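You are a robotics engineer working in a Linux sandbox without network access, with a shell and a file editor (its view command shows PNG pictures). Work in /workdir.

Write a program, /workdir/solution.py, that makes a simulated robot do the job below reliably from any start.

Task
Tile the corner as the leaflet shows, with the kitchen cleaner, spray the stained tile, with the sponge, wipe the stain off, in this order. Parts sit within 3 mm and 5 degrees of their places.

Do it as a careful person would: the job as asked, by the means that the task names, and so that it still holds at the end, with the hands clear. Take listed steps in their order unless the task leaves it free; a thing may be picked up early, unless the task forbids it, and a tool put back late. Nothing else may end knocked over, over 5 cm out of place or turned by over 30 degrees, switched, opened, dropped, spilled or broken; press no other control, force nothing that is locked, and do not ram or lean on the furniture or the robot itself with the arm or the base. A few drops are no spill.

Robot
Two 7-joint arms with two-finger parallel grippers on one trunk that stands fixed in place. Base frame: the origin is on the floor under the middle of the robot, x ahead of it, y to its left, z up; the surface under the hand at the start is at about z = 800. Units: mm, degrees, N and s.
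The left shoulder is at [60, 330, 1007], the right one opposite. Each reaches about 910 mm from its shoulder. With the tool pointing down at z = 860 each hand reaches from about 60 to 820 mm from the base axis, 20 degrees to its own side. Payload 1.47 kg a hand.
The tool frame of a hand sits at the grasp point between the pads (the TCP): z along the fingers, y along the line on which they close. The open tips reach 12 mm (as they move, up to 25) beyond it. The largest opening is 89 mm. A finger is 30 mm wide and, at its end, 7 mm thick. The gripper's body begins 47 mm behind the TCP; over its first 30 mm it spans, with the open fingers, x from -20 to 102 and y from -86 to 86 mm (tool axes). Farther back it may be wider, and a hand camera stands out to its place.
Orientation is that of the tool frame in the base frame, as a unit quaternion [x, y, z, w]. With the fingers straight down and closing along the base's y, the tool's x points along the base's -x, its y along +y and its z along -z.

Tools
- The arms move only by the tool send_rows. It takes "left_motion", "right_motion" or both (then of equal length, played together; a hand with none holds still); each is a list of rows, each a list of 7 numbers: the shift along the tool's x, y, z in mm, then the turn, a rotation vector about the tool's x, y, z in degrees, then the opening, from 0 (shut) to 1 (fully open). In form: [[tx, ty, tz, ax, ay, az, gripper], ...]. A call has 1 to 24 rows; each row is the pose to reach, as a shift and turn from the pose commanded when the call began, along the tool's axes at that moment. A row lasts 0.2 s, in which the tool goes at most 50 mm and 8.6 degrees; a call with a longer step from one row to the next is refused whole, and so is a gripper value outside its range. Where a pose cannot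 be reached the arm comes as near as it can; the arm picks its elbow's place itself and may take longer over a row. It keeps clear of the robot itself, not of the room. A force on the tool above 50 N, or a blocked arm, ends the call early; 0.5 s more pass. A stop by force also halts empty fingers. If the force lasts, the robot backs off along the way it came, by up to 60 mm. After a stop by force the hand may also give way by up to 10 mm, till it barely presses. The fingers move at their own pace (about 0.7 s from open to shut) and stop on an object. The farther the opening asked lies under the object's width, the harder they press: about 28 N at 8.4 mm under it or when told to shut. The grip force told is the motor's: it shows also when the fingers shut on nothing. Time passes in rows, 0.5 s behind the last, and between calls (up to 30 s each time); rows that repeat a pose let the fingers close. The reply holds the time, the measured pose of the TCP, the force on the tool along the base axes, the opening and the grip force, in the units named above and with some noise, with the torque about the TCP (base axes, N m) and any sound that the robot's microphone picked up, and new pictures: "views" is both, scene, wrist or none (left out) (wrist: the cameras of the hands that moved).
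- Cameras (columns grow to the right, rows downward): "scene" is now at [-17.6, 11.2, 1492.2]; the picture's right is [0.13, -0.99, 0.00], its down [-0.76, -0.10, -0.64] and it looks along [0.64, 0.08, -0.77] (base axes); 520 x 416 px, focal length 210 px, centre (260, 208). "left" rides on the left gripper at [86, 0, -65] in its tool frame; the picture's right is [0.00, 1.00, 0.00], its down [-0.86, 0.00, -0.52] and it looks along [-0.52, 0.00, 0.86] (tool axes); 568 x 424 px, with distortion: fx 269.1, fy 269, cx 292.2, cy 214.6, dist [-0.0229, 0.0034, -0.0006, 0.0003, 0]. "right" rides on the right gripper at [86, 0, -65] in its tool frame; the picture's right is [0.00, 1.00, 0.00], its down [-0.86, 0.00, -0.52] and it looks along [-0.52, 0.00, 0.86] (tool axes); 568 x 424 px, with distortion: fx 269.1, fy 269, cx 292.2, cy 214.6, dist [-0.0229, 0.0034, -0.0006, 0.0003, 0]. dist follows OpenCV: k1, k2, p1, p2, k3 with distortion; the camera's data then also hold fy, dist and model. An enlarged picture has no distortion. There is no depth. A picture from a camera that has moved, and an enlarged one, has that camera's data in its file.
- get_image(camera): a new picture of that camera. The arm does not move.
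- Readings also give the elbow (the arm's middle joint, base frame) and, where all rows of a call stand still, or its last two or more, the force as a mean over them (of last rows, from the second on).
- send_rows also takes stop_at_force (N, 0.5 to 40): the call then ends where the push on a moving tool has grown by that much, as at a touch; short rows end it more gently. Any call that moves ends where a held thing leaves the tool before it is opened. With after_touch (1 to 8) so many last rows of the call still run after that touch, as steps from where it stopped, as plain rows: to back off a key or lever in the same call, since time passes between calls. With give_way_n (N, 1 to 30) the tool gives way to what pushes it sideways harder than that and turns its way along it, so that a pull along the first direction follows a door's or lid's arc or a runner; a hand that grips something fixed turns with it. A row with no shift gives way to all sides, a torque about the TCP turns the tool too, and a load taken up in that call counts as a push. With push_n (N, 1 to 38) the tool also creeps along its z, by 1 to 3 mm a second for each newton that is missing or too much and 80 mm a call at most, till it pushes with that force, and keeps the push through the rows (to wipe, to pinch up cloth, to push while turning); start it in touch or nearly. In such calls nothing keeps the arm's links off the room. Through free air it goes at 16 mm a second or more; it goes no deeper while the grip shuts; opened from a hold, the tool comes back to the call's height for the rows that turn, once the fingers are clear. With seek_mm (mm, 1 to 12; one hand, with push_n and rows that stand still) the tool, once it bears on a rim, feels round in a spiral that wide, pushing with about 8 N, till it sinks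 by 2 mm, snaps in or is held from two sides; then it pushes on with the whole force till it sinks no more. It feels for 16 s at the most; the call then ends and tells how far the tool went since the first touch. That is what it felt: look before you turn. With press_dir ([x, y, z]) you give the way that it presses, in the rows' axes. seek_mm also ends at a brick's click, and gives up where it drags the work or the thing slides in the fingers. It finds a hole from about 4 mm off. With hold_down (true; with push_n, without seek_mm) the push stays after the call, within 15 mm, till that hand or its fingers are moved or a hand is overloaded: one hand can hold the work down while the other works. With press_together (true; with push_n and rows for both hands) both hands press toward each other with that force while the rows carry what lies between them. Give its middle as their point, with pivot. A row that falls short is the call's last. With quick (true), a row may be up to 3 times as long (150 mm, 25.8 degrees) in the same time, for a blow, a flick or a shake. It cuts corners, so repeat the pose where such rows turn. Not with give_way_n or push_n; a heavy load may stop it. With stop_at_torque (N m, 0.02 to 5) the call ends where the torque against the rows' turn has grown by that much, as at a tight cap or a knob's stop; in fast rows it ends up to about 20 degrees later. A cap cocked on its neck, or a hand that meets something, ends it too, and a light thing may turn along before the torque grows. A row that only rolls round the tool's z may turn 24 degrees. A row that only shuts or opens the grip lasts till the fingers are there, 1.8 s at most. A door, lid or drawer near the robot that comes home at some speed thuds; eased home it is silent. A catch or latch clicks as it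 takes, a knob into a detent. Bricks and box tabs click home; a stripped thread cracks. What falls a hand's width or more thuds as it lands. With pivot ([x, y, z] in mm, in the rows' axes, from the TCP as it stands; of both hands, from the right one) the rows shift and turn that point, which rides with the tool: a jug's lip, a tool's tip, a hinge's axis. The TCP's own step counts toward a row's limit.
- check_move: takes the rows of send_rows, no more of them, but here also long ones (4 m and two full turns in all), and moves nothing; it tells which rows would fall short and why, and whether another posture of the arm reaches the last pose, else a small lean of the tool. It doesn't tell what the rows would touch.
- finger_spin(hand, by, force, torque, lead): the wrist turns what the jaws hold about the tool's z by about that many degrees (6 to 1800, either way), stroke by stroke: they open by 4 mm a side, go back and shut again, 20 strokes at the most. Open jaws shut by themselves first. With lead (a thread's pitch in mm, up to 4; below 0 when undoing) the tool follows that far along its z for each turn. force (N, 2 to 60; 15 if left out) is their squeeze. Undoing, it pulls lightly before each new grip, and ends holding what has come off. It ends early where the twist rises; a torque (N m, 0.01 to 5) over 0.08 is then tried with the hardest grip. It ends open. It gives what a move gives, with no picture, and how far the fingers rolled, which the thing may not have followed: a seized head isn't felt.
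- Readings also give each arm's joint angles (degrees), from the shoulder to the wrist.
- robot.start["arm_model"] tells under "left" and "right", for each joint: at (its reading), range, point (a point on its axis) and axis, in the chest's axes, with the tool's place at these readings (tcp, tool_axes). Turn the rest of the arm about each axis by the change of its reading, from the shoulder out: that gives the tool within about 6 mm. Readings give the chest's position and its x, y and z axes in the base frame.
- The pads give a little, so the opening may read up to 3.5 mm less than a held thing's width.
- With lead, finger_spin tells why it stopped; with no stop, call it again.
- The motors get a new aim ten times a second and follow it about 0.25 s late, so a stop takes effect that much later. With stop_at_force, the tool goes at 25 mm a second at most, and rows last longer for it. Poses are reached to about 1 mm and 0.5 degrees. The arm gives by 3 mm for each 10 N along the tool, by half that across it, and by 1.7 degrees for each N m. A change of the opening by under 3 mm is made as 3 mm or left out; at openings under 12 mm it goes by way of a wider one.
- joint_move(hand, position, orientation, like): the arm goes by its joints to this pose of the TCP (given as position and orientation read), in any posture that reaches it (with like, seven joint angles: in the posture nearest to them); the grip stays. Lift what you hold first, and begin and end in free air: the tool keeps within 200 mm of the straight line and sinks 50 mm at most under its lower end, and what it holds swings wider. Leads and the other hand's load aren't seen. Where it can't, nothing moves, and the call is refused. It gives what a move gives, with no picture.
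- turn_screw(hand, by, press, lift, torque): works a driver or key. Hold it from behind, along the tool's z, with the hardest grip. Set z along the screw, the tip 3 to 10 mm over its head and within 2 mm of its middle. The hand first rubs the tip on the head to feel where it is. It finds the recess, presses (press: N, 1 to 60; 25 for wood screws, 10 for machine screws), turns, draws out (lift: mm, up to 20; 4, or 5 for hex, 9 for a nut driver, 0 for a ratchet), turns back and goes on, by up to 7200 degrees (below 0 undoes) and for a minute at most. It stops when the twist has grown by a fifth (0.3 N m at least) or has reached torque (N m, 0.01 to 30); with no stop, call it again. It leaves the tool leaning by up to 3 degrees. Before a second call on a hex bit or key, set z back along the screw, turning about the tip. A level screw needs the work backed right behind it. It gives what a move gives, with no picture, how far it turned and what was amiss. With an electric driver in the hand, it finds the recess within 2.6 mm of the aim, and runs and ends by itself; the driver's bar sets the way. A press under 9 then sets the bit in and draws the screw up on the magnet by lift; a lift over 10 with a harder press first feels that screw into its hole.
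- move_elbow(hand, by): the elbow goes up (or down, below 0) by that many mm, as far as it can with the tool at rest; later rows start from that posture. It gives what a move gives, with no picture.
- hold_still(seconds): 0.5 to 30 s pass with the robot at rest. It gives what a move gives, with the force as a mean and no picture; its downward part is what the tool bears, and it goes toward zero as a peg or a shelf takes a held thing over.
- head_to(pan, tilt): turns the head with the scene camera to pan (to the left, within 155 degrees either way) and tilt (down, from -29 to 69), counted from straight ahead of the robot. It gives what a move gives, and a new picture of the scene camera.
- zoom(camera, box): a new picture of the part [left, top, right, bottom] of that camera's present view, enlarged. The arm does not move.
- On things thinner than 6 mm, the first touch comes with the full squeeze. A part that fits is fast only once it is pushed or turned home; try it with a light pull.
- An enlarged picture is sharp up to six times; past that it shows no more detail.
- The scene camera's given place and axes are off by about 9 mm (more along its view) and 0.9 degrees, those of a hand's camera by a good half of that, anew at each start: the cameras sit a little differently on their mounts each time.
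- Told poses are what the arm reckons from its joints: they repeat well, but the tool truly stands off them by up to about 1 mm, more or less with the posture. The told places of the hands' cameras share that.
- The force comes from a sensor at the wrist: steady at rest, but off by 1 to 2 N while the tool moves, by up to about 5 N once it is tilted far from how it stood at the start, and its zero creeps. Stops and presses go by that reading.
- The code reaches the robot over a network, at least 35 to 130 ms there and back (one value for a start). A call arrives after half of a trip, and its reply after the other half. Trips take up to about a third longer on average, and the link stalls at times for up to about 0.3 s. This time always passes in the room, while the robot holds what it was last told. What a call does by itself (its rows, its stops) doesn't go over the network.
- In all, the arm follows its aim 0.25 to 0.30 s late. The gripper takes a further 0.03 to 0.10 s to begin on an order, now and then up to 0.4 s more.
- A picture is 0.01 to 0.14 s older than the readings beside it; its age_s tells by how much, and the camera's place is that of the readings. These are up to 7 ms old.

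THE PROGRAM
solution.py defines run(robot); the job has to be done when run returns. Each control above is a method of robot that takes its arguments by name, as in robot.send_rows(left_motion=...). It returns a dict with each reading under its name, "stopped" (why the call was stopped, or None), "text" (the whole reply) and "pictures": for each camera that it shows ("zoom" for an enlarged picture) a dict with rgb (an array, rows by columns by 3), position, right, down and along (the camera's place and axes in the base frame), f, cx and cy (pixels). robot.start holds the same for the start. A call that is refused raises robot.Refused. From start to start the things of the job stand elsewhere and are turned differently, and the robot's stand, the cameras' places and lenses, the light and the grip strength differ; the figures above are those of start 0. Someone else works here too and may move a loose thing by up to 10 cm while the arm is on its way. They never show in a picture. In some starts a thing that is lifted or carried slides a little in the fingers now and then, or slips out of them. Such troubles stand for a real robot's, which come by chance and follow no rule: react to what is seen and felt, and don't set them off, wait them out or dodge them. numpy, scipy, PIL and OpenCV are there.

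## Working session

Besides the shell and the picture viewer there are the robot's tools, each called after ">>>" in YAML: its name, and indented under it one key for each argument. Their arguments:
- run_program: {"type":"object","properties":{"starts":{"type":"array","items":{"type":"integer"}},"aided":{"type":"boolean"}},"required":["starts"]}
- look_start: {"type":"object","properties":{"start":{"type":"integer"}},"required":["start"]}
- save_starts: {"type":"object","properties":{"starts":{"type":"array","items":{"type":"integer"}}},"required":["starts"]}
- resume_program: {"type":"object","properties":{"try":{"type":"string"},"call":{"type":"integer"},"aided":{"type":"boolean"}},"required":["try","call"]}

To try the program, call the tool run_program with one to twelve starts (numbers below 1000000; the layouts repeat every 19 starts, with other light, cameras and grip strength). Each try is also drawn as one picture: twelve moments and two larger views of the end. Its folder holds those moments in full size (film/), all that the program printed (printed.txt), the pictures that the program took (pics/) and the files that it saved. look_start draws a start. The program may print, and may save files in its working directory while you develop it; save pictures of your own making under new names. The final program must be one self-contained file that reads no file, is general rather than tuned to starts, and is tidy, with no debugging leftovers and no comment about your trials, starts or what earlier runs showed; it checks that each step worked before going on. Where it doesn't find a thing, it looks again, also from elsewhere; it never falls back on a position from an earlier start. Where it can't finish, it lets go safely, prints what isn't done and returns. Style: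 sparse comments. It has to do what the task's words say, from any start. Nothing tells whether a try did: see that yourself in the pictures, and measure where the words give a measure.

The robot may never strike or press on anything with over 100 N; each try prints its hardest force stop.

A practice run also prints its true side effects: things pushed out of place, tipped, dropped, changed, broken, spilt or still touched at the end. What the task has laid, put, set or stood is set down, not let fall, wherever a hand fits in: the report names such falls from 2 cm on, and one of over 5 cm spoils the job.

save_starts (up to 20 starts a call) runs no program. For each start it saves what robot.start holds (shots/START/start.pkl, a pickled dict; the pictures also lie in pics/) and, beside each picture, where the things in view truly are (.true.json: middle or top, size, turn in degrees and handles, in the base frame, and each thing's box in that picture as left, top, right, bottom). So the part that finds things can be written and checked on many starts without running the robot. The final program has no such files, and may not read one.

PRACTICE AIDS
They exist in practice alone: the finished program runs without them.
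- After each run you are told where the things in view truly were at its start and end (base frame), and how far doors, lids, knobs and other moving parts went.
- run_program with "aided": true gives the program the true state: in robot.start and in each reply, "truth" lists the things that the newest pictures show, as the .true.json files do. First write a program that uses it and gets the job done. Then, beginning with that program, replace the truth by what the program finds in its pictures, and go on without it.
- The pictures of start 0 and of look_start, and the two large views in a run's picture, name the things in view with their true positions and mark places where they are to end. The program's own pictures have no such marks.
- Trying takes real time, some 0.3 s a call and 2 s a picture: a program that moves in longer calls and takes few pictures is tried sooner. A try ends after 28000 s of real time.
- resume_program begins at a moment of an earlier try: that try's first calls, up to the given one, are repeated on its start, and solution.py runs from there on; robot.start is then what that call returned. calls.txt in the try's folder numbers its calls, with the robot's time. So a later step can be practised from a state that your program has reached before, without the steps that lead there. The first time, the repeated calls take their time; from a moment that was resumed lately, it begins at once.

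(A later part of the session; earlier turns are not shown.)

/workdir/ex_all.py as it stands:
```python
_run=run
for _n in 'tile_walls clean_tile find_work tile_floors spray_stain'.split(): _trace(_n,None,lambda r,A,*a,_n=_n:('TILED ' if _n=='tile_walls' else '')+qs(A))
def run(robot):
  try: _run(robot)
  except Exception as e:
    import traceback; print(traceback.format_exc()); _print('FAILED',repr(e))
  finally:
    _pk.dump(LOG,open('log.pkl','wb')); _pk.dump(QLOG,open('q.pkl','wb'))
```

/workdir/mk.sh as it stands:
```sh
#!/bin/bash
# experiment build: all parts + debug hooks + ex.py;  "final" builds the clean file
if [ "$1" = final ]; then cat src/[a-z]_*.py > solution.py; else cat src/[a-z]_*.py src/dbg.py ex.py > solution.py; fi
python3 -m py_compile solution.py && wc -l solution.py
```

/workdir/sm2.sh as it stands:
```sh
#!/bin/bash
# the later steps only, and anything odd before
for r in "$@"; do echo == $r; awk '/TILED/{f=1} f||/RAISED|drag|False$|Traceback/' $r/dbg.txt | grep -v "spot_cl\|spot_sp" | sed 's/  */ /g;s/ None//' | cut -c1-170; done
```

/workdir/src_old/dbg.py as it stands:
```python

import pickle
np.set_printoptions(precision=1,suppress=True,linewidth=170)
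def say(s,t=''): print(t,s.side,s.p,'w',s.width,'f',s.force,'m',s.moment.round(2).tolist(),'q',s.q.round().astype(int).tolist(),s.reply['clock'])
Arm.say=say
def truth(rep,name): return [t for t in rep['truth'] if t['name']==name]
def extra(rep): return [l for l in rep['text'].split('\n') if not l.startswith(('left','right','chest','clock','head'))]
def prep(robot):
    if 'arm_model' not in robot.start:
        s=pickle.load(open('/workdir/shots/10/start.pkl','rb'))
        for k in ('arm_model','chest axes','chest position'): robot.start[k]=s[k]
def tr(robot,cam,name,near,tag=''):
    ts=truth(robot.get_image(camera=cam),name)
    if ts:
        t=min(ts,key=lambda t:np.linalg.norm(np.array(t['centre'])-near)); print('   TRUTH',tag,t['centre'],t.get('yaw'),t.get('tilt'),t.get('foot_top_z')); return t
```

View /workdir/v/a.png

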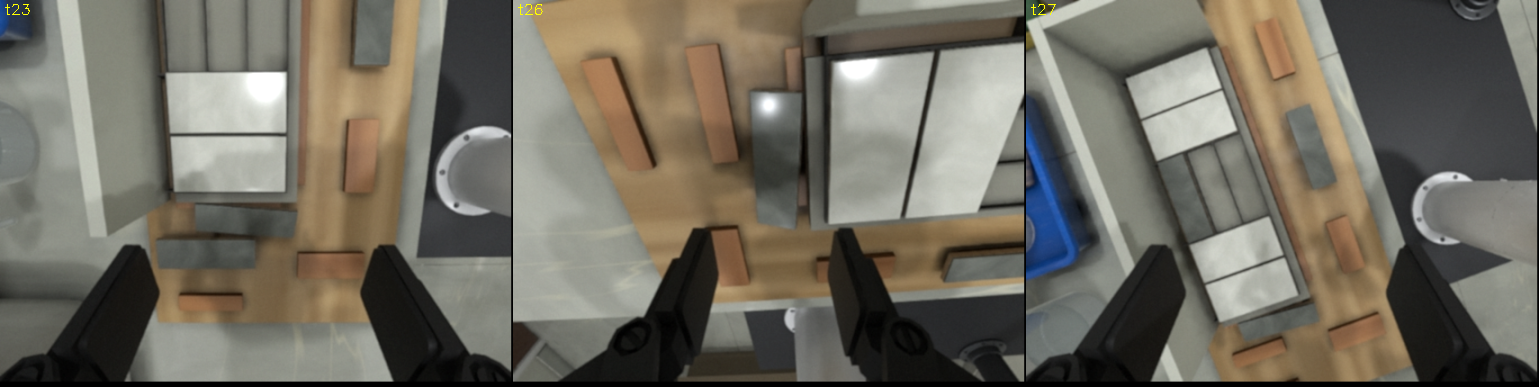

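```bash
cd /workdir; cp ex_all.py ex.py; ./mk.sh
```

```text
1371 solution.py
```

>>> run_program:
  starts: [115,119,126,128,129,132,133,116]
  aided: true

```text
start 115: the program ran to its end; ended at 916 s after 480 calls; force stops 0; side effects: none; picture: runs/059_start115/film.png
truly, at the start (base frame, mm): white floor tile middle [285.0, 285.0, 824.0], turned 0.0 degrees; white floor tile middle [258.0, 155.0, 824.0], turned -90.0 degrees; white floor tile middle [258.0, -139.0, 824.0], turned -90.0 degrees; white floor tile middle [258.0, -286.0, 824.0], turned -90.0 degrees; grey floor tile middle [432.0, 265.0, 824.0], turned 0.0 degrees; grey floor tile middle [432.0, 335.0, 824.0], turned 0.0 degrees; grey floor tile middle [258.0, 8.0, 824.0], turned -90.0 degrees; skirting tile middle [479.0, -286.0, 863.0], turned -90.0 degrees; stained tile middle [335.0, -286.0, 863.0], turned -90.0 degrees; skirting tile middle [383.0, -286.0, 863.0], turned -90.0 degrees; skirting tile middle [431.0, -286.0, 863.0], turned -90.0 degrees; kitchen cleaner middle [810.0, -401.0, 935.0], turned -3.0 degrees; sponge middle [621.0, -326.0, 816.0]; corner panel middle [406.0, 10.0, 873.0], turned -90.0 degrees; tiling board middle [355.0, -10.0, 816.0], turned -90.0 degrees; tiling leaflet middle [420.0, -625.0, 933.0], turned -110.0 degrees
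truly, at the end (base frame, mm): white floor tile middle [400.0, 103.0, 840.0], turned 180.0 degrees; white floor tile middle [400.0, 161.0, 840.0], turned 180.0 degrees; white floor tile middle [400.0, -71.0, 840.0], turned 0.0 degrees; white floor tile middle [400.0, -129.0, 840.0], turned 0.0 degrees; grey floor tile middle [400.0, 16.0, 840.0], turned -90.0 degrees; grey floor tile middle [439.0, 16.0, 840.0], turned -90.0 degrees; grey floor tile middle [361.0, 16.0, 840.0], turned -90.0 degrees; skirting tile middle [400.0, -165.0, 873.0], turned 180.0 degrees; stained tile middle [465.0, 16.0, 873.0], turned -90.0 degrees; skirting tile middle [465.0, 132.0, 873.0], turned -90.0 degrees; skirting tile middle [465.0, -100.0, 873.0], turned -90.0 degrees; kitchen cleaner middle [407.0, 44.0, 980.0], turned -155.0 degrees; sponge middle [621.0, -326.0, 816.0]; tiling leaflet middle [420.0, -625.0, 933.0], turned -110.0 degrees; kitchen cleaner trigger middle [440.0, 60.0, 1070.0], turned to -0.0 degrees (shut 0.0, open 20.0)
truly, parts that move: blue nozzle turns from 0 (shut) to 90 (open) degrees: 0 at the start, 0 to 0 on the way, 0 at the end; blue trigger turns from 0 (shut) to 30 (open) degrees: -0 at the start, -0 to -0 on the way, -0 at the end; left double base unit door turns from 0 (shut) to 108 (open) degrees: 0 at the start, 0 to 0 on the way, 0 at the end; kitchen cleaner trigger turns from 0 (shut) to 20 (open) degrees: -0 at the start, -0 to 20 on the way, -0 at the end; soap dispenser pump slides from 0 (shut) to 13 (open) mm: -0 at the start, -0 to -0 on the way, -0 at the end

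start 119: the program ran to its end; ended at 883 s after 451 calls; force stops 0; side effects: none; picture: runs/059_start119/film.png
truly, at the start (base frame, mm): white floor tile middle [285.0, 435.0, 824.0], turned 0.0 degrees; white floor tile middle [258.0, 305.0, 824.0], turned -90.0 degrees; white floor tile middle [258.0, 11.0, 824.0], turned -90.0 degrees; white floor tile middle [258.0, -136.0, 824.0], turned -90.0 degrees; grey floor tile middle [432.0, 415.0, 824.0], turned 0.0 degrees; grey floor tile middle [432.0, 485.0, 824.0], turned 0.0 degrees; grey floor tile middle [258.0, 158.0, 824.0], turned -90.0 degrees; skirting tile middle [479.0, -136.0, 863.0], turned -90.0 degrees; stained tile middle [335.0, -136.0, 863.0], turned -90.0 degrees; skirting tile middle [383.0, -136.0, 863.0], turned -90.0 degrees; skirting tile middle [431.0, -136.0, 863.0], turned -90.0 degrees; kitchen cleaner middle [803.0, -278.0, 935.0], turned -18.0 degrees; sponge middle [675.0, -148.0, 816.0]; corner panel middle [406.0, 160.0, 873.0], turned -90.0 degrees; tiling board middle [355.0, 140.0, 816.0], turned -90.0 degrees; blue nozzle middle [728.0, 173.0, 1068.0], turned to 0.0 degrees (shut 0.0, open 90.0)
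truly, at the end (base frame, mm): white floor tile middle [400.0, 253.0, 840.0], turned 180.0 degrees; white floor tile middle [400.0, 311.0, 840.0], turned 180.0 degrees; white floor tile middle [400.0, 78.0, 840.0], turned 0.0 degrees; white floor tile middle [400.0, 21.0, 840.0], turned 0.0 degrees; grey floor tile middle [400.0, 166.0, 840.0], turned -90.0 degrees; grey floor tile middle [439.0, 166.0, 840.0], turned -90.0 degrees; grey floor tile middle [362.0, 166.0, 840.0], turned -90.0 degrees; skirting tile middle [400.0, -15.0, 873.0], turned 180.0 degrees; stained tile middle [465.0, 166.0, 873.0], turned -90.0 degrees; skirting tile middle [465.0, 281.0, 873.0], turned -90.0 degrees; skirting tile middle [465.0, 50.0, 873.0], turned -90.0 degrees; kitchen cleaner middle [410.0, 100.0, 980.0], turned -153.0 degrees; sponge middle [675.0, -148.0, 816.0]; tiling leaflet middle [419.0, -475.0, 933.0], turned -110.0 degrees; kitchen cleaner trigger middle [443.0, 116.0, 1070.0], turned to -0.0 degrees (shut 0.0, open 20.0)
truly, parts that move: blue nozzle turns from 0 (shut) to 90 (open) degrees: 0 at the start, 0 to 0 on the way, 0 at the end; left double base unit door turns from 0 (shut) to 108 (open) degrees: 0 at the start, 0 to 0 on the way, 0 at the end; kitchen cleaner trigger turns from 0 (shut) to 20 (open) degrees: -0 at the start, -0 to 20 on the way, -0 at the end; soap dispenser pump slides from 0 (shut) to 13 (open) mm: -0 at the start, -0 to -0 on the way, -0 at the end

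start 126: the program ran to its end; ended at 812 s after 440 calls; force stops 0; side effects: none; picture: runs/059_start126/film.png
truly, at the start (base frame, mm): white floor tile middle [285.0, 285.0, 824.0], turned 0.0 degrees; white floor tile middle [258.0, 155.0, 824.0], turned -90.0 degrees; white floor tile middle [258.0, -139.0, 824.0], turned -90.0 degrees; white floor tile middle [258.0, -286.0, 824.0], turned -90.0 degrees; grey floor tile middle [432.0, 265.0, 824.0], turned 0.0 degrees; grey floor tile middle [432.0, 335.0, 824.0], turned 0.0 degrees; grey floor tile middle [258.0, 8.0, 824.0], turned -90.0 degrees; skirting tile middle [479.0, -286.0, 863.0], turned -90.0 degrees; stained tile middle [335.0, -286.0, 863.0], turned -90.0 degrees; skirting tile middle [383.0, -286.0, 863.0], turned -90.0 degrees; skirting tile middle [431.0, -286.0, 863.0], turned -90.0 degrees; kitchen cleaner middle [778.0, -427.0, 935.0], turned -76.0 degrees; sponge middle [617.0, -307.0, 816.0]; corner panel middle [406.0, 10.0, 873.0], turned -90.0 degrees; tiling board middle [355.0, -10.0, 816.0], turned -90.0 degrees; spray head middle [721.0, -28.0, 945.0], turned -97.0 degrees
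truly, at the end (base frame, mm): white floor tile middle [400.0, 103.0, 840.0], turned -180.0 degrees; white floor tile middle [400.0, 161.0, 840.0], turned -180.0 degrees; white floor tile middle [401.0, -71.0, 840.0], turned 0.0 degrees; white floor tile middle [400.0, -129.0, 840.0], turned 0.0 degrees; grey floor tile middle [400.0, 16.0, 840.0], turned -90.0 degrees; grey floor tile middle [439.0, 16.0, 840.0], turned -90.0 degrees; grey floor tile middle [362.0, 16.0, 840.0], turned -90.0 degrees; skirting tile middle [401.0, -165.0, 873.0], turned 180.0 degrees; stained tile middle [465.0, 16.0, 873.0], turned -90.0 degrees; skirting tile middle [465.0, 131.0, 873.0], turned -90.0 degrees; skirting tile middle [465.0, -100.0, 873.0], turned -90.0 degrees; kitchen cleaner middle [380.0, 24.0, 902.0], turned -71.0 degrees; sponge middle [617.0, -307.0, 816.0]; tiling leaflet middle [419.0, -625.0, 933.0], turned -110.0 degrees
truly, parts that move: blue trigger turns from 0 (shut) to 30 (open) degrees: -0 at the start, -0 to -0 on the way, -0 at the end; left double base unit door turns from 0 (shut) to 108 (open) degrees: 0 at the start, 0 to 0 on the way, 0 at the end; top drawer slides from 0 (shut) to 475 (open) mm: 0 at the start, 0 to 0 on the way, 0 at the end; second drawer slides from 0 (shut) to 475 (open) mm: 0 at the start, 0 to 0 on the way, 0 at the end; kitchen cleaner trigger turns from 0 (shut) to 20 (open) degrees: -0 at the start, -0 to -0 on the way, -0 at the end; soap dispenser pump slides from 0 (shut) to 13 (open) mm: -0 at the start, -0 to -0 on the way, -0 at the end

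start 128: the program ran to its end; ended at 871 s after 458 calls; force stops 0; side effects: none; picture: runs/059_start128/film.png
truly, at the start (base frame, mm): white floor tile middle [285.0, 385.0, 824.0], turned 0.0 degrees; white floor tile middle [258.0, 255.0, 824.0], turned -90.0 degrees; white floor tile middle [258.0, -39.0, 824.0], turned -90.0 degrees; white floor tile middle [258.0, -186.0, 824.0], turned -90.0 degrees; grey floor tile middle [432.0, 365.0, 824.0], turned 0.0 degrees; grey floor tile middle [432.0, 435.0, 824.0], turned 0.0 degrees; grey floor tile middle [258.0, 108.0, 824.0], turned -90.0 degrees; skirting tile middle [479.0, -186.0, 863.0], turned -90.0 degrees; stained tile middle [335.0, -186.0, 863.0], turned -90.0 degrees; skirting tile middle [383.0, -186.0, 863.0], turned -90.0 degrees; skirting tile middle [431.0, -186.0, 863.0], turned -90.0 degrees; kitchen cleaner middle [819.0, -347.0, 935.0], turned 4.0 degrees; sponge middle [728.0, -227.0, 816.0]; corner panel middle [406.0, 110.0, 873.0], turned -90.0 degrees; tiling board middle [355.0, 90.0, 816.0], turned -90.0 degrees; blue nozzle middle [728.0, 123.0, 1068.0], turned to 0.0 degrees (shut 0.0, open 90.0)
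truly, at the end (base frame, mm): white floor tile middle [400.0, 203.0, 840.0], turned 180.0 degrees; white floor tile middle [400.0, 261.0, 840.0], turned 180.0 degrees; white floor tile middle [400.0, 29.0, 840.0], turned 0.0 degrees; white floor tile middle [400.0, -29.0, 840.0], turned 0.0 degrees; grey floor tile middle [401.0, 116.0, 840.0], turned -90.0 degrees; grey floor tile middle [439.0, 116.0, 840.0], turned -90.0 degrees; grey floor tile middle [362.0, 116.0, 840.0], turned -90.0 degrees; skirting tile middle [400.0, -65.0, 873.0], turned 180.0 degrees; stained tile middle [465.0, 116.0, 873.0], turned -90.0 degrees; skirting tile middle [465.0, 232.0, 873.0], turned -90.0 degrees; skirting tile middle [465.0, 0.0, 873.0], turned -90.0 degrees; kitchen cleaner middle [398.0, 58.0, 1005.0], turned -155.0 degrees; sponge middle [728.0, -227.0, 816.0]; kitchen cleaner trigger middle [432.0, 73.0, 1095.0], turned to -0.0 degrees (shut 0.0, open 20.0); corner panel middle [406.0, 110.0, 873.0], turned -90.0 degrees; tiling board middle [355.0, 90.0, 816.0], turned -90.0 degrees
truly, parts that move: blue nozzle turns from 0 (shut) to 90 (open) degrees: 0 at the start, 0 to 0 on the way, 0 at the end; blue trigger turns from 0 (shut) to 30 (open) degrees: -0 at the start, -0 to -0 on the way, -0 at the end; left double base unit door turns from 0 (shut) to 108 (open) degrees: 0 at the start, 0 to 0 on the way, 0 at the end; top drawer slides from 0 (shut) to 475 (open) mm: 0 at the start, 0 to 0 on the way, 0 at the end; second drawer slides from 0 (shut) to 475 (open) mm: 0 at the start, 0 to 0 on the way, 0 at the end; kitchen cleaner trigger turns from 0 (shut) to 20 (open) degrees: -0 at the start, -0 to -0 on the way, -0 at the end; soap dispenser pump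 slides from 0 (shut) to 13 (open) mm: -0 at the start, -0 to -0 on the way, -0 at the end

start 129: the program ran to its end; ended at 924 s after 466 calls; force stops 0; side effects: none; picture: runs/059_start129/film.png
truly, at the start (base frame, mm): white floor tile middle [285.0, 335.0, 824.0], turned 0.0 degrees; white floor tile middle [258.0, 205.0, 824.0], turned -90.0 degrees; white floor tile middle [258.0, -89.0, 824.0], turned -90.0 degrees; white floor tile middle [258.0, -236.0, 824.0], turned -90.0 degrees; grey floor tile middle [432.0, 315.0, 824.0], turned 0.0 degrees; grey floor tile middle [432.0, 385.0, 824.0], turned 0.0 degrees; grey floor tile middle [258.0, 58.0, 824.0], turned -90.0 degrees; skirting tile middle [479.0, -236.0, 863.0], turned -90.0 degrees; stained tile middle [335.0, -236.0, 863.0], turned -90.0 degrees; skirting tile middle [383.0, -236.0, 863.0], turned -90.0 degrees; skirting tile middle [431.0, -236.0, 863.0], turned -90.0 degrees; kitchen cleaner middle [785.0, -398.0, 935.0], turned 14.0 degrees; sponge middle [657.0, -269.0, 816.0]; corner panel middle [406.0, 60.0, 873.0], turned -90.0 degrees; tiling board middle [355.0, 40.0, 816.0], turned -90.0 degrees; blue nozzle middle [728.0, 73.0, 1068.0], turned to 0.0 degrees (shut 0.0, open 90.0)
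truly, at the end (base frame, mm): white floor tile middle [400.0, 153.0, 840.0], turned 180.0 degrees; white floor tile middle [400.0, 211.0, 840.0], turned 180.0 degrees; white floor tile middle [400.0, -21.0, 840.0], turned 0.0 degrees; white floor tile middle [400.0, -79.0, 840.0], turned 0.0 degrees; grey floor tile middle [400.0, 66.0, 840.0], turned -90.0 degrees; grey floor tile middle [439.0, 66.0, 840.0], turned -90.0 degrees; grey floor tile middle [361.0, 66.0, 840.0], turned -90.0 degrees; skirting tile middle [400.0, -115.0, 873.0], turned 180.0 degrees; stained tile middle [465.0, 66.0, 873.0], turned -90.0 degrees; skirting tile middle [465.0, 182.0, 873.0], turned -90.0 degrees; skirting tile middle [465.0, -50.0, 873.0], turned -90.0 degrees; kitchen cleaner middle [400.0, 42.0, 980.0], turned -156.0 degrees; sponge middle [657.0, -269.0, 816.0]; tiling leaflet middle [419.0, -575.0, 933.0], turned -110.0 degrees; kitchen cleaner trigger middle [433.0, 57.0, 1070.0], turned to -0.0 degrees (shut 0.0, open 20.0)
truly, parts that move: blue nozzle turns from 0 (shut) to 90 (open) degrees: 0 at the start, 0 to 0 on the way, 0 at the end; kitchen cleaner trigger turns from 0 (shut) to 20 (open) degrees: -0 at the start, -0 to 20 on the way, -0 at the end; soap dispenser pump slides from 0 (shut) to 13 (open) mm: -0 at the start, -0 to -0 on the way, -0 at the end

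start 132: the program ran to its end; ended at 828 s after 443 calls; force stops 0; side effects: none; picture: runs/059_start132/film.png
truly, at the start (base frame, mm): white floor tile middle [335.0, 235.0, 824.0], turned 0.0 degrees; white floor tile middle [308.0, 105.0, 824.0], turned -90.0 degrees; white floor tile middle [308.0, -189.0, 824.0], turned -90.0 degrees; white floor tile middle [308.0, -336.0, 824.0], turned -90.0 degrees; grey floor tile middle [482.0, 215.0, 824.0], turned 0.0 degrees; grey floor tile middle [482.0, 285.0, 824.0], turned 0.0 degrees; grey floor tile middle [308.0, -42.0, 824.0], turned -90.0 degrees; skirting tile middle [529.0, -336.0, 863.0], turned -90.0 degrees; stained tile middle [385.0, -336.0, 863.0], turned -90.0 degrees; skirting tile middle [433.0, -336.0, 863.0], turned -90.0 degrees; skirting tile middle [481.0, -336.0, 863.0], turned -90.0 degrees; kitchen cleaner middle [819.0, -416.0, 935.0], turned -82.0 degrees; sponge middle [664.0, -371.0, 816.0]; corner panel middle [456.0, -40.0, 873.0], turned -90.0 degrees; tiling board middle [405.0, -60.0, 816.0], turned -90.0 degrees; blue nozzle middle [778.0, -27.0, 1068.0], turned to 0.0 degrees (shut 0.0, open 90.0)
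truly, at the end (base frame, mm): white floor tile middle [450.0, 53.0, 840.0], turned 180.0 degrees; white floor tile middle [450.0, 111.0, 840.0], turned 180.0 degrees; white floor tile middle [450.0, -121.0, 840.0], turned 0.0 degrees; white floor tile middle [450.0, -179.0, 840.0], turned 0.0 degrees; grey floor tile middle [450.0, -34.0, 840.0], turned -90.0 degrees; grey floor tile middle [489.0, -34.0, 840.0], turned -90.0 degrees; grey floor tile middle [412.0, -34.0, 840.0], turned -90.0 degrees; skirting tile middle [450.0, -215.0, 873.0], turned 180.0 degrees; stained tile middle [514.0, -34.0, 873.0], turned -90.0 degrees; skirting tile middle [515.0, 81.0, 873.0], turned -90.0 degrees; skirting tile middle [515.0, -150.0, 873.0], turned -90.0 degrees; kitchen cleaner middle [445.0, 40.0, 980.0], turned -155.0 degrees; sponge middle [664.0, -371.0, 816.0]; kitchen cleaner trigger middle [479.0, 55.0, 1070.0], turned to -0.0 degrees (shut 0.0, open 20.0); corner panel middle [456.0, -40.0, 873.0], turned -90.0 degrees; tiling board middle [405.0, -60.0, 816.0], turned -90.0 degrees
truly, parts that move: blue nozzle turns from 0 (shut) to 90 (open) degrees: 0 at the start, 0 to 0 on the way, 0 at the end; blue trigger turns from 0 (shut) to 30 (open) degrees: -0 at the start, -0 to -0 on the way, -0 at the end; left double base unit door turns from 0 (shut) to 108 (open) degrees: 0 at the start, 0 to 0 on the way, 0 at the end; kitchen cleaner trigger turns from 0 (shut) to 20 (open) degrees: -0 at the start, -0 to -0 on the way, -0 at the end; soap dispenser pump slides from 0 (shut) to 13 (open) mm: -0 at the start, -0 to -0 on the way, -0 at the end

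start 133: the program ran to its end; ended at 1050 s after 557 calls; force stops 0; side effects: none; picture: runs/059_start133/film.png
truly, at the start (base frame, mm): white floor tile middle [285.0, 435.0, 824.0], turned 0.0 degrees; white floor tile middle [258.0, 305.0, 824.0], turned -90.0 degrees; white floor tile middle [258.0, 11.0, 824.0], turned -90.0 degrees; white floor tile middle [258.0, -136.0, 824.0], turned -90.0 degrees; grey floor tile middle [432.0, 415.0, 824.0], turned 0.0 degrees; grey floor tile middle [432.0, 485.0, 824.0], turned 0.0 degrees; grey floor tile middle [258.0, 158.0, 824.0], turned -90.0 degrees; skirting tile middle [479.0, -136.0, 863.0], turned -90.0 degrees; stained tile middle [335.0, -136.0, 863.0], turned -90.0 degrees; skirting tile middle [383.0, -136.0, 863.0], turned -90.0 degrees; skirting tile middle [431.0, -136.0, 863.0], turned -90.0 degrees; kitchen cleaner middle [779.0, -246.0, 935.0], turned -78.0 degrees; sponge middle [586.0, -158.0, 816.0]; corner panel middle [406.0, 160.0, 873.0], turned -90.0 degrees; tiling board middle [355.0, 140.0, 816.0], turned -90.0 degrees; spray head middle [721.0, 122.0, 945.0], turned -97.0 degrees
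truly, at the end (base frame, mm): white floor tile middle [401.0, 253.0, 840.0], turned 180.0 degrees; white floor tile middle [401.0, 311.0, 840.0], turned 180.0 degrees; white floor tile middle [400.0, 79.0, 840.0], turned 0.0 degrees; white floor tile middle [401.0, 21.0, 840.0], turned 0.0 degrees; grey floor tile middle [401.0, 166.0, 840.0], turned -90.0 degrees; grey floor tile middle [440.0, 167.0, 840.0], turned -90.0 degrees; grey floor tile middle [362.0, 167.0, 840.0], turned -90.0 degrees; skirting tile middle [401.0, -15.0, 873.0], turned 180.0 degrees; stained tile middle [465.0, 166.0, 873.0], turned -90.0 degrees; skirting tile middle [465.0, 282.0, 873.0], turned -90.0 degrees; skirting tile middle [465.0, 50.0, 873.0], turned -90.0 degrees; kitchen cleaner middle [782.0, -246.0, 935.0], turned -78.0 degrees; sponge middle [583.0, -159.0, 816.0]; tiling leaflet middle [440.0, -473.0, 933.0], turned -115.0 degrees
truly, parts that move: kitchen cleaner trigger turns from 0 (shut) to 20 (open) degrees: -0 at the start, -0 to 20 on the way, -0 at the end; soap dispenser pump slides from 0 (shut) to 13 (open) mm: -0 at the start, -0 to -0 on the way, -0 at the end; blue nozzle turns from 0 (shut) to 90 (open) degrees: 0 at the start, 0 to 0 on the way, 0 at the end

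start 116: the program ran to its end; ended at 945 s after 471 calls; force stops 0; side effects: none; picture: runs/059_start116/film.png
truly, at the start (base frame, mm): white floor tile middle [385.0, 335.0, 824.0], turned 0.0 degrees; white floor tile middle [358.0, 205.0, 824.0], turned -90.0 degrees; white floor tile middle [358.0, -89.0, 824.0], turned -90.0 degrees; white floor tile middle [358.0, -236.0, 824.0], turned -90.0 degrees; grey floor tile middle [532.0, 315.0, 824.0], turned 0.0 degrees; grey floor tile middle [532.0, 385.0, 824.0], turned 0.0 degrees; grey floor tile middle [358.0, 58.0, 824.0], turned -90.0 degrees; skirting tile middle [579.0, -236.0, 863.0], turned -90.0 degrees; stained tile middle [435.0, -236.0, 863.0], turned -90.0 degrees; skirting tile middle [483.0, -236.0, 863.0], turned -90.0 degrees; skirting tile middle [531.0, -236.0, 863.0], turned -90.0 degrees; kitchen cleaner middle [886.0, -303.0, 935.0], turned 90.0 degrees; sponge middle [757.0, -279.0, 816.0]; corner panel middle [506.0, 60.0, 873.0], turned -90.0 degrees; tiling board middle [455.0, 40.0, 816.0], turned -90.0 degrees; tiling leaflet middle [516.0, -576.0, 933.0], turned -111.0 degrees
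truly, at the end (base frame, mm): white floor tile middle [500.0, 153.0, 840.0], turned 180.0 degrees; white floor tile middle [500.0, 211.0, 840.0], turned -180.0 degrees; white floor tile middle [501.0, -21.0, 840.0], turned 0.0 degrees; white floor tile middle [501.0, -79.0, 840.0], turned 0.0 degrees; grey floor tile middle [501.0, 66.0, 840.0], turned -90.0 degrees; grey floor tile middle [540.0, 67.0, 840.0], turned -90.0 degrees; grey floor tile middle [462.0, 66.0, 840.0], turned -90.0 degrees; skirting tile middle [579.0, -236.0, 863.0], turned -90.0 degrees; stained tile middle [565.0, 67.0, 873.0], turned -90.0 degrees; skirting tile middle [565.0, 182.0, 873.0], turned -90.0 degrees; skirting tile middle [565.0, -52.0, 881.0], turned -90.0 degrees; kitchen cleaner middle [886.0, -303.0, 935.0], turned 90.0 degrees; sponge middle [757.0, -279.0, 816.0]; tiling leaflet middle [516.0, -576.0, 933.0], turned -111.0 degrees
truly, parts that move: blue nozzle turns from 0 (shut) to 90 (open) degrees: 0 at the start, 0 to 0 on the way, 0 at the end; blue trigger turns from 0 (shut) to 30 (open) degrees: -0 at the start, -0 to -0 on the way, -0 at the end; left double base unit door turns from 0 (shut) to 108 (open) degrees: 0 at the start, 0 to 0 on the way, 0 at the end; top drawer slides from 0 (shut) to 475 (open) mm: 0 at the start, 0 to 0 on the way, 0 at the end; second drawer slides from 0 (shut) to 475 (open) mm: 0 at the start, 0 to 0 on the way, 0 at the end
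```

```bash
cd /workdir; for s in 115 119 126 128 129 132; do echo == $s; grep -v "spot_cl" runs/059_start$s/dbg.txt | grep -B4 -m1 RAISED | sed 's/  */ /g;s/ None//' | cut -c1-175; tail -2 runs/059_start$s/dbg.txt | grep -v "^ \|^Not"; done
```

```text
== 115
 loose_tiles (([-141.4 -301.3 -3.1] 90.08) ([-141.7 -155.9 -4.5] 89.66) ([ 0.6 -27.5 -2.7] -0.36))
 loose_tiles (([-142.3 -301.6 -5.4] 89.92))
 probe -6.35 for [-142.3 -301.6 -5.4]
 feel False 0.6 pick_tile [-143.6 -301.8 5.3] w 55.7 q[23,-58,-15,181,-17,53,-65] t93.9
 lay_tile RAISED Slipped('the right hand lost what it held') [-147.9 -301.9 70.2] q [26, -67, -12, 173, -13, 70, -65] 96.1
== 119
 carry_cleaner angle 0 -41->25 ---
 sight_cleaner ([ -6.9 -60.3 10. ] 25.20) q[-47,80,138,122,-60,83,13] t817.1
 take_cleaner [-20.7 -67.9 138.5] w 56.1 28.0 F [ -1. -1.6 -10.4] q[-56,6,122,142,-123,50,142] t831.8
 spot_held [-0.1 0. 2.1] -0.7
 squeeze RAISED Trouble('the left arm could not reach its goal') [-127.1 -37.3 188.7] q [24, -51, -31, 171, 61, 70, -65] 856.9
== 126
 spot_standing ([ -69.4 -301.6 26.2] R)
 stain 220
 sight_skirting ([ -64.9 -301.6 81. ] -0.12 True)
 pick_skirting [ 0.4 -0. 116.9] w 9.2 q[22,-38,-13,156,-9,62,-73] t529.1
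 stand_skirting RAISED Slipped('the right hand lost what it held') [ -65.2 -301.9 123.3] q [23, -40, -12, 152, -8, 67, -73] 530.4
== 128
 loose_tiles (([-142.5 -7.2 -10.2] 90.05))
 loose_tiles (([-141.7 -8.3 -8.3] 90.03))
 probe -6.07 for [-141.7 -33.3 -8.3]
 feel False -0.1 pick_tile [-142.1 -31.3 8.8] w 35.6 q[34,10,30,129,-7,43,-21] t487.2
 lay_tile RAISED Slipped('the right hand lost what it held') [-141.8 -31.2 68.3] q [34, 3, 31, 125, -2, 53, -25] 489.1
The right hand could not be cleared (the right arm could not reach its goal).
== 129
 carry_cleaner angle 0 -46->25 ---
 sight_cleaner ([ -7.1 -26.5 10. ] 25.06) q[33,-42,-6,132,26,61,-52] t849.6
 take_cleaner [-21.7 -34. 137.5] w 55.6 27.7 F [ 0. 1.2 -7.5] q[44,-14,15,152,-128,40,150] t865.8
 spot_held [1. 0. 1.2] -1.2
 squeeze RAISED Trouble('the left arm could not reach its goal') [-132.3 18.4 185.7] q [31, -29, -26, 159, 66, 82, -77] 897.9
== 132
 take_cleaner [ -1.1 65.6 281.3] w 24.0 27.9 F [ 0.1 1.6 -6.2] q[141,-14,-101,95,15,74,-75] t795.7
 set_cleaner [-71.7 42.4 354.7] w 59.7 0.0 F [0.5 1.2 0.4] q[144,54,-130,110,46,78,-12] t809.6
 carry_cleaner angle 0 111->25 ---
 sight_cleaner ([-7.7 73.6 10. ] 24.82) q[148,45,-149,124,60,84,-75] t812.6
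 take_cleaner RAISED Trouble('the right arm could not reach its goal') [-50.6 53.3 130.3] q [158, 117, -83, 151, 135, 39, -25] 825.2
The right hand could not be cleared (the right arm could not reach its goal).
```

```bash
cd /workdir; sed -i 's/RAISED|drag|False\$|Traceback/RAISED|Traceback/' sm2.sh; ./sm2.sh runs/059_start{115,119,126,128,129,132,133} | grep -v "spray_stain RAI\|clean_tile RAI\|^Not done\|take_cleaner\|tile_walls" | sed 's/ F \[[^]]*\]//;s/the right arm could not reach its goal/R short/;s/the left arm could not reach its goal/L short/' | cut -c1-140; tail -42 runs/059_start116/dbg.txt | grep -v spot_ | sed 's/  */ /g' | cut -c1-120 | head -30
```

```text
== runs/059_start115
 lay_tile RAISED Slipped('the right hand lost what it held') [-147.9 -301.9 70.2] q [26, -67, -12, 173, -13, 70, -65] 96.1
 sight_cleaner ([ 413.2 -416.7 -35. ] 176.70) q[-1,6,-17,97,33,47,-52] t774.1
 set_cleaner [ 68.5 -53.8 355.3] w 59.5 0.0 q[23,18,-2,61,30,112,-105] t809.7
 carry_cleaner angle 180 177->-46 ---
 sight_cleaner ([-6.8 24.4 10. ] -45.58) q[29,-42,-3,132,28,63,-53] t816.3
 set_cleaner [-72.4 -6.1 354.7] w 59.5 0.1 q[-1,-40,39,116,19,67,10] t841.7
 carry_cleaner angle 0 -46->25 ---
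 sight_cleaner ([-7. 24.8 10. ] 25.10) q[32,-42,-5,132,27,62,-52] t844.8
 spot_held [ 6. -0. -4.4] -0.5
 spot_held [-0.9 0. 0.9] -1.2
 squeeze RAISED Trouble('L short') [-126. 46.2 188.2] q [29, -18, -20, 150, 67, 90, -80] 890.8
== runs/059_start119
 sight_cleaner ([ 405.1 -444.6 -35. ] 161.24) q[5,5,-13,99,32,47,-52] t746.2
 set_cleaner [ 59.3 -144.7 354.8] w 59.7 0.0 q[32,26,-10,49,35,115,-103] t781.0
 carry_cleaner angle 180 161->-42 ---
 sight_cleaner ([ -6.8 -60. 10. ] -40.84) q[48,-34,-11,127,22,55,-47] t786.9
 set_cleaner [-72.5 -90.3 355.9] w 59.7 0.0 q[-40,32,128,103,-52,84,64] t813.1
 carry_cleaner angle 0 -41->25 ---
 sight_cleaner ([ -6.9 -60.3 10. ] 25.20) q[-47,80,138,122,-60,83,13] t817.1
 spot_held [-0.1 0. 2.1] -0.7
 squeeze RAISED Trouble('L short') [-127.1 -37.3 188.7] q [24, -51, -31, 171, 61, 70, -65] 856.9
 set_cleaner [-136.1 -121.7 359.3] w 88.8 0.1 q[-48,15,136,94,-40,102,98] t878.4
== runs/059_start126
 stand_skirting RAISED Slipped('the right hand lost what it held') [ -65.2 -301.9 123.3] q [23, -40, -12, 152, -8, 67, -73] 530.4
 sight_cleaner ([ 379.5 -444. -35. ] 104.64) q[8,1,-28,104,32,46,-52] t752.1
 set_cleaner [-110.3 -10.6 364.1] w 42.4 0.0 q[27,-33,27,116,-3,70,35] t783.1
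 carry_cleaner angle -95 105->113 ---
 sight_cleaner RAISED Trouble('the kitchen cleaner was not found standing') [-164. -164.2 427.3] q [68, -60, -19, 122, 5, 83, -34] 807.4
== runs/059_start128
 lay_tile RAISED Slipped('the right hand lost what it held') [-141.8 -31.2 68.3] q [34, 3, 31, 125, -2, 53, -25] 489.1
 sight_cleaner ([ 420.1 -464.4 -35. ] -176.64) q[-1,8,-12,96,33,48,-52] t779.6
 set_cleaner [ 71.1 -137.3 357.1] w 59.6 0.0 q[18,22,6,55,28,112,-102] t812.4
 carry_cleaner angle 180 -177->-45 ---
 sight_cleaner ([ -8. -57.8 10. ] -44.58) q[25,-39,0,130,32,63,-56] t818.2
 set_cleaner [-70.6 -90.8 354.1] w 59.6 0.1 q[-5,-39,43,114,22,67,9] t845.2
 carry_cleaner angle 0 -45->25 ---
 sight_cleaner ([ -5.9 -59.4 10. ] 25.45) q[28,-39,-1,131,31,63,-54] t849.5
The right hand could not be cleared (R short).
== runs/059_start129
 sight_cleaner ([ 386. -464.1 -35. ] -166.62) q[6,2,-23,102,32,46,-52] t779.3
 set_cleaner [ 67.5 -104.8 354.3] w 59.6 0.1 q[24,18,-4,60,31,112,-105] t813.6
 carry_cleaner angle 180 -167->-46 ---
 sight_cleaner ([ -6.1 -27.3 10. ] -45.71) q[30,-42,-4,132,28,62,-52] t820.0
 set_cleaner [-72.6 -56.9 354.4] w 59.6 0.2 q[0,-39,39,116,18,66,10] t846.3
 carry_cleaner angle 0 -46->25 ---
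 sight_cleaner ([ -7.1 -26.5 10. ] 25.06) q[33,-42,-6,132,26,61,-52] t849.6
 spot_held [1. 0. 1.2] -1.2
 squeeze RAISED Trouble('L short') [-132.3 18.4 185.7] q [31, -29, -26, 159, 66, 82, -77] 897.9
== runs/059_start132
 sight_cleaner ([ 369.9 -385.1 -35. ] 98.04) q[-3,8,-16,95,34,47,-52] t745.7
 set_cleaner [-111.7 47. 355.6] w 42.9 0.1 q[33,-25,21,112,-11,68,42] t780.2
 carry_cleaner angle -95 98->109 ---
 sight_cleaner ([-4.2 73.6 10. ] 110.72) q[65,-42,-28,130,0,53,-30] t783.6
 set_cleaner [-71.7 42.4 354.7] w 59.7 0.0 q[144,54,-130,110,46,78,-12] t809.6
 carry_cleaner angle 0 111->25 ---
 sight_cleaner ([-7.7 73.6 10. ] 24.82) q[148,45,-149,124,60,84,-75] t812.6
The right hand could not be cleared (R short).
== runs/059_start133
 sight_cleaner ([ 379.5 -414.6 -35. ] 102.07) q[10,0,-15,104,31,46,-52] t778.4
 set_cleaner [-106.6 -101.7 355. ] w 42.9 0.1 q[38,-22,24,110,-11,67,42] t811.0
 carry_cleaner angle -95 102->117 ---
 sight_cleaner ([ -4.6 -60.3 10. ] 117.80) q[71,-38,-27,128,5,52,-34] t815.0
 set_cleaner [-71.2 -90.5 354.7] w 59.5 0.0 q[88,-16,-19,106,-27,69,48] t840.4
 carry_cleaner angle 0 118->25 ---
 sight_cleaner ([ -6.5 -60.6 10. ] 25.93) q[107,-57,-44,126,-33,60,-5] t843.6
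 spot_held [-2. -0. 2.] -0.8
 squeeze 4 [-125.2 53.2 203.1] w 76.5 0.1 q[14,-50,-43,163,43,84,-65] t887.5
 set_cleaner [-131.2 -121.4 356. ] w 88.3 0.1 q[73,-10,4,96,-29,94,89] t909.3
 sight_cleaner ([ -6.8 -59.8 10. ] 26.13) q[103,-54,-44,127,-29,58,-9] t913.3
 set_cleaner [ 36.7 -120.1 353.8] w 59.5 0.2 q[70,22,-58,66,49,108,-99] t939.2
 carry_cleaner angle 0 26->125 ---
 sight_cleaner ([ -5.6 -60.1 10. ] 124.84) q[86,-44,-36,128,-9,52,-23] t944.8
 set_cleaner [ 271.8 -427.4 309.2] w 42.9 0.1 q[45,6,-42,94,7,52,-5] t978.6
 carry_cleaner angle -95 125->102 ---
 sight_cleaner ([ 381.8 -414.6 -35. ] 102.23) q[62,1,-68,104,33,47,-52] t982.4
 spray_stain q[62,1,-68,104,33,47,-52] t982.4
 sight_sponge ([ 184.9 -324.8 -3. ] 3.37)
 feel True -1.0 scrub [-26. -0.1 62.4] w 42.9 4.9 q[55,20,10,108,-36,47,88] t1020.5
 sight_sponge RAISED Trouble('the sponge was not found') [ -4.8 -358.7 181.7] q [30, -54, -11, 170, -21, 20, 14] 1045.2
 wipe_stain RAISED Trouble('the sponge was not found') [ -4.8 -358.7 181.7] q [30, -54, -11, 170, -21, 20, 14] 1045.2
 feel True -0.1 touch False [ 0.4 -0.4 0.6] F[-0.1 0.3 -2.1]
 touch False [ 1. -0.4 0.1] F[ 0.2 0.1 -2.3]
 stand_skirting [69.2 0. 5. ] q[40,28,2,77,-6,70,-47] t579.5
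 probe 87.78 for [54.2 0. 90.5]
 seat_skirting True
 stain 0
 sight_skirting ([ -16.8 -301.9 81. ] 0.21 False)
 pick_skirting [-47.8 0.4 107.8] w 9.3 q[19,-4,-22,131,34,59,-112] t608.2
 feel True -0.1 touch False [-0.3 0. -0.5] F[-1.2 1.2 -1.5]
 touch False [ 0.3 -0.2 0.2] F[-0.8 1.2 -1.4]
 stand_skirting [ 69.2 116. 5. ] q[42,28,-1,84,25,45,-65] t636.5
 probe 87.50 for [ 54.2 116. 90.5]
 seat_skirting True
 stain 0
 sight_skirting ([ 31.8 -302.2 81. ] -0.11 False)
 pick_skirting [ -0.1 -0.8 115.8] w 9.3 q[14,5,-3,118,1,58,-79] t664.7
 feel True -0.2 touch False [-0.7 0.7 0.9] F[-1.2 0.2 -1.6]
 touch False [-0.1 0.3 0.6] F[-0.3 0.1 -1.6]
 stand_skirting [ 69.2 -116. 5. ] q[27,12,4,100,-4,62,-57] t690.5
 probe 100.88 for [ 54.2 -116. 90.5]
 probe 102.98 for [ 54.2 -146. 90.5]
 probe 97.18 for [ 54.2 -86. 90.5]
 probe 96.98 for [ 54.2 -116. 90.5]
 probe 100.98 for [ 54.2 -146. 90.5]
 probe 92.88 for [ 54.2 -86. 90.5]
 probe 96.88 for [ 54.2 -116. 90.5]
 probe 101.08 for [ 54.2 -146. 90.5]
 probe 92.98 for [ 54.2 -86. 90.5]
 probe 96.88 for [ 54.2 -116. 90.5]
 probe 100.98 for [ 54.2 -146. 90.5]
```

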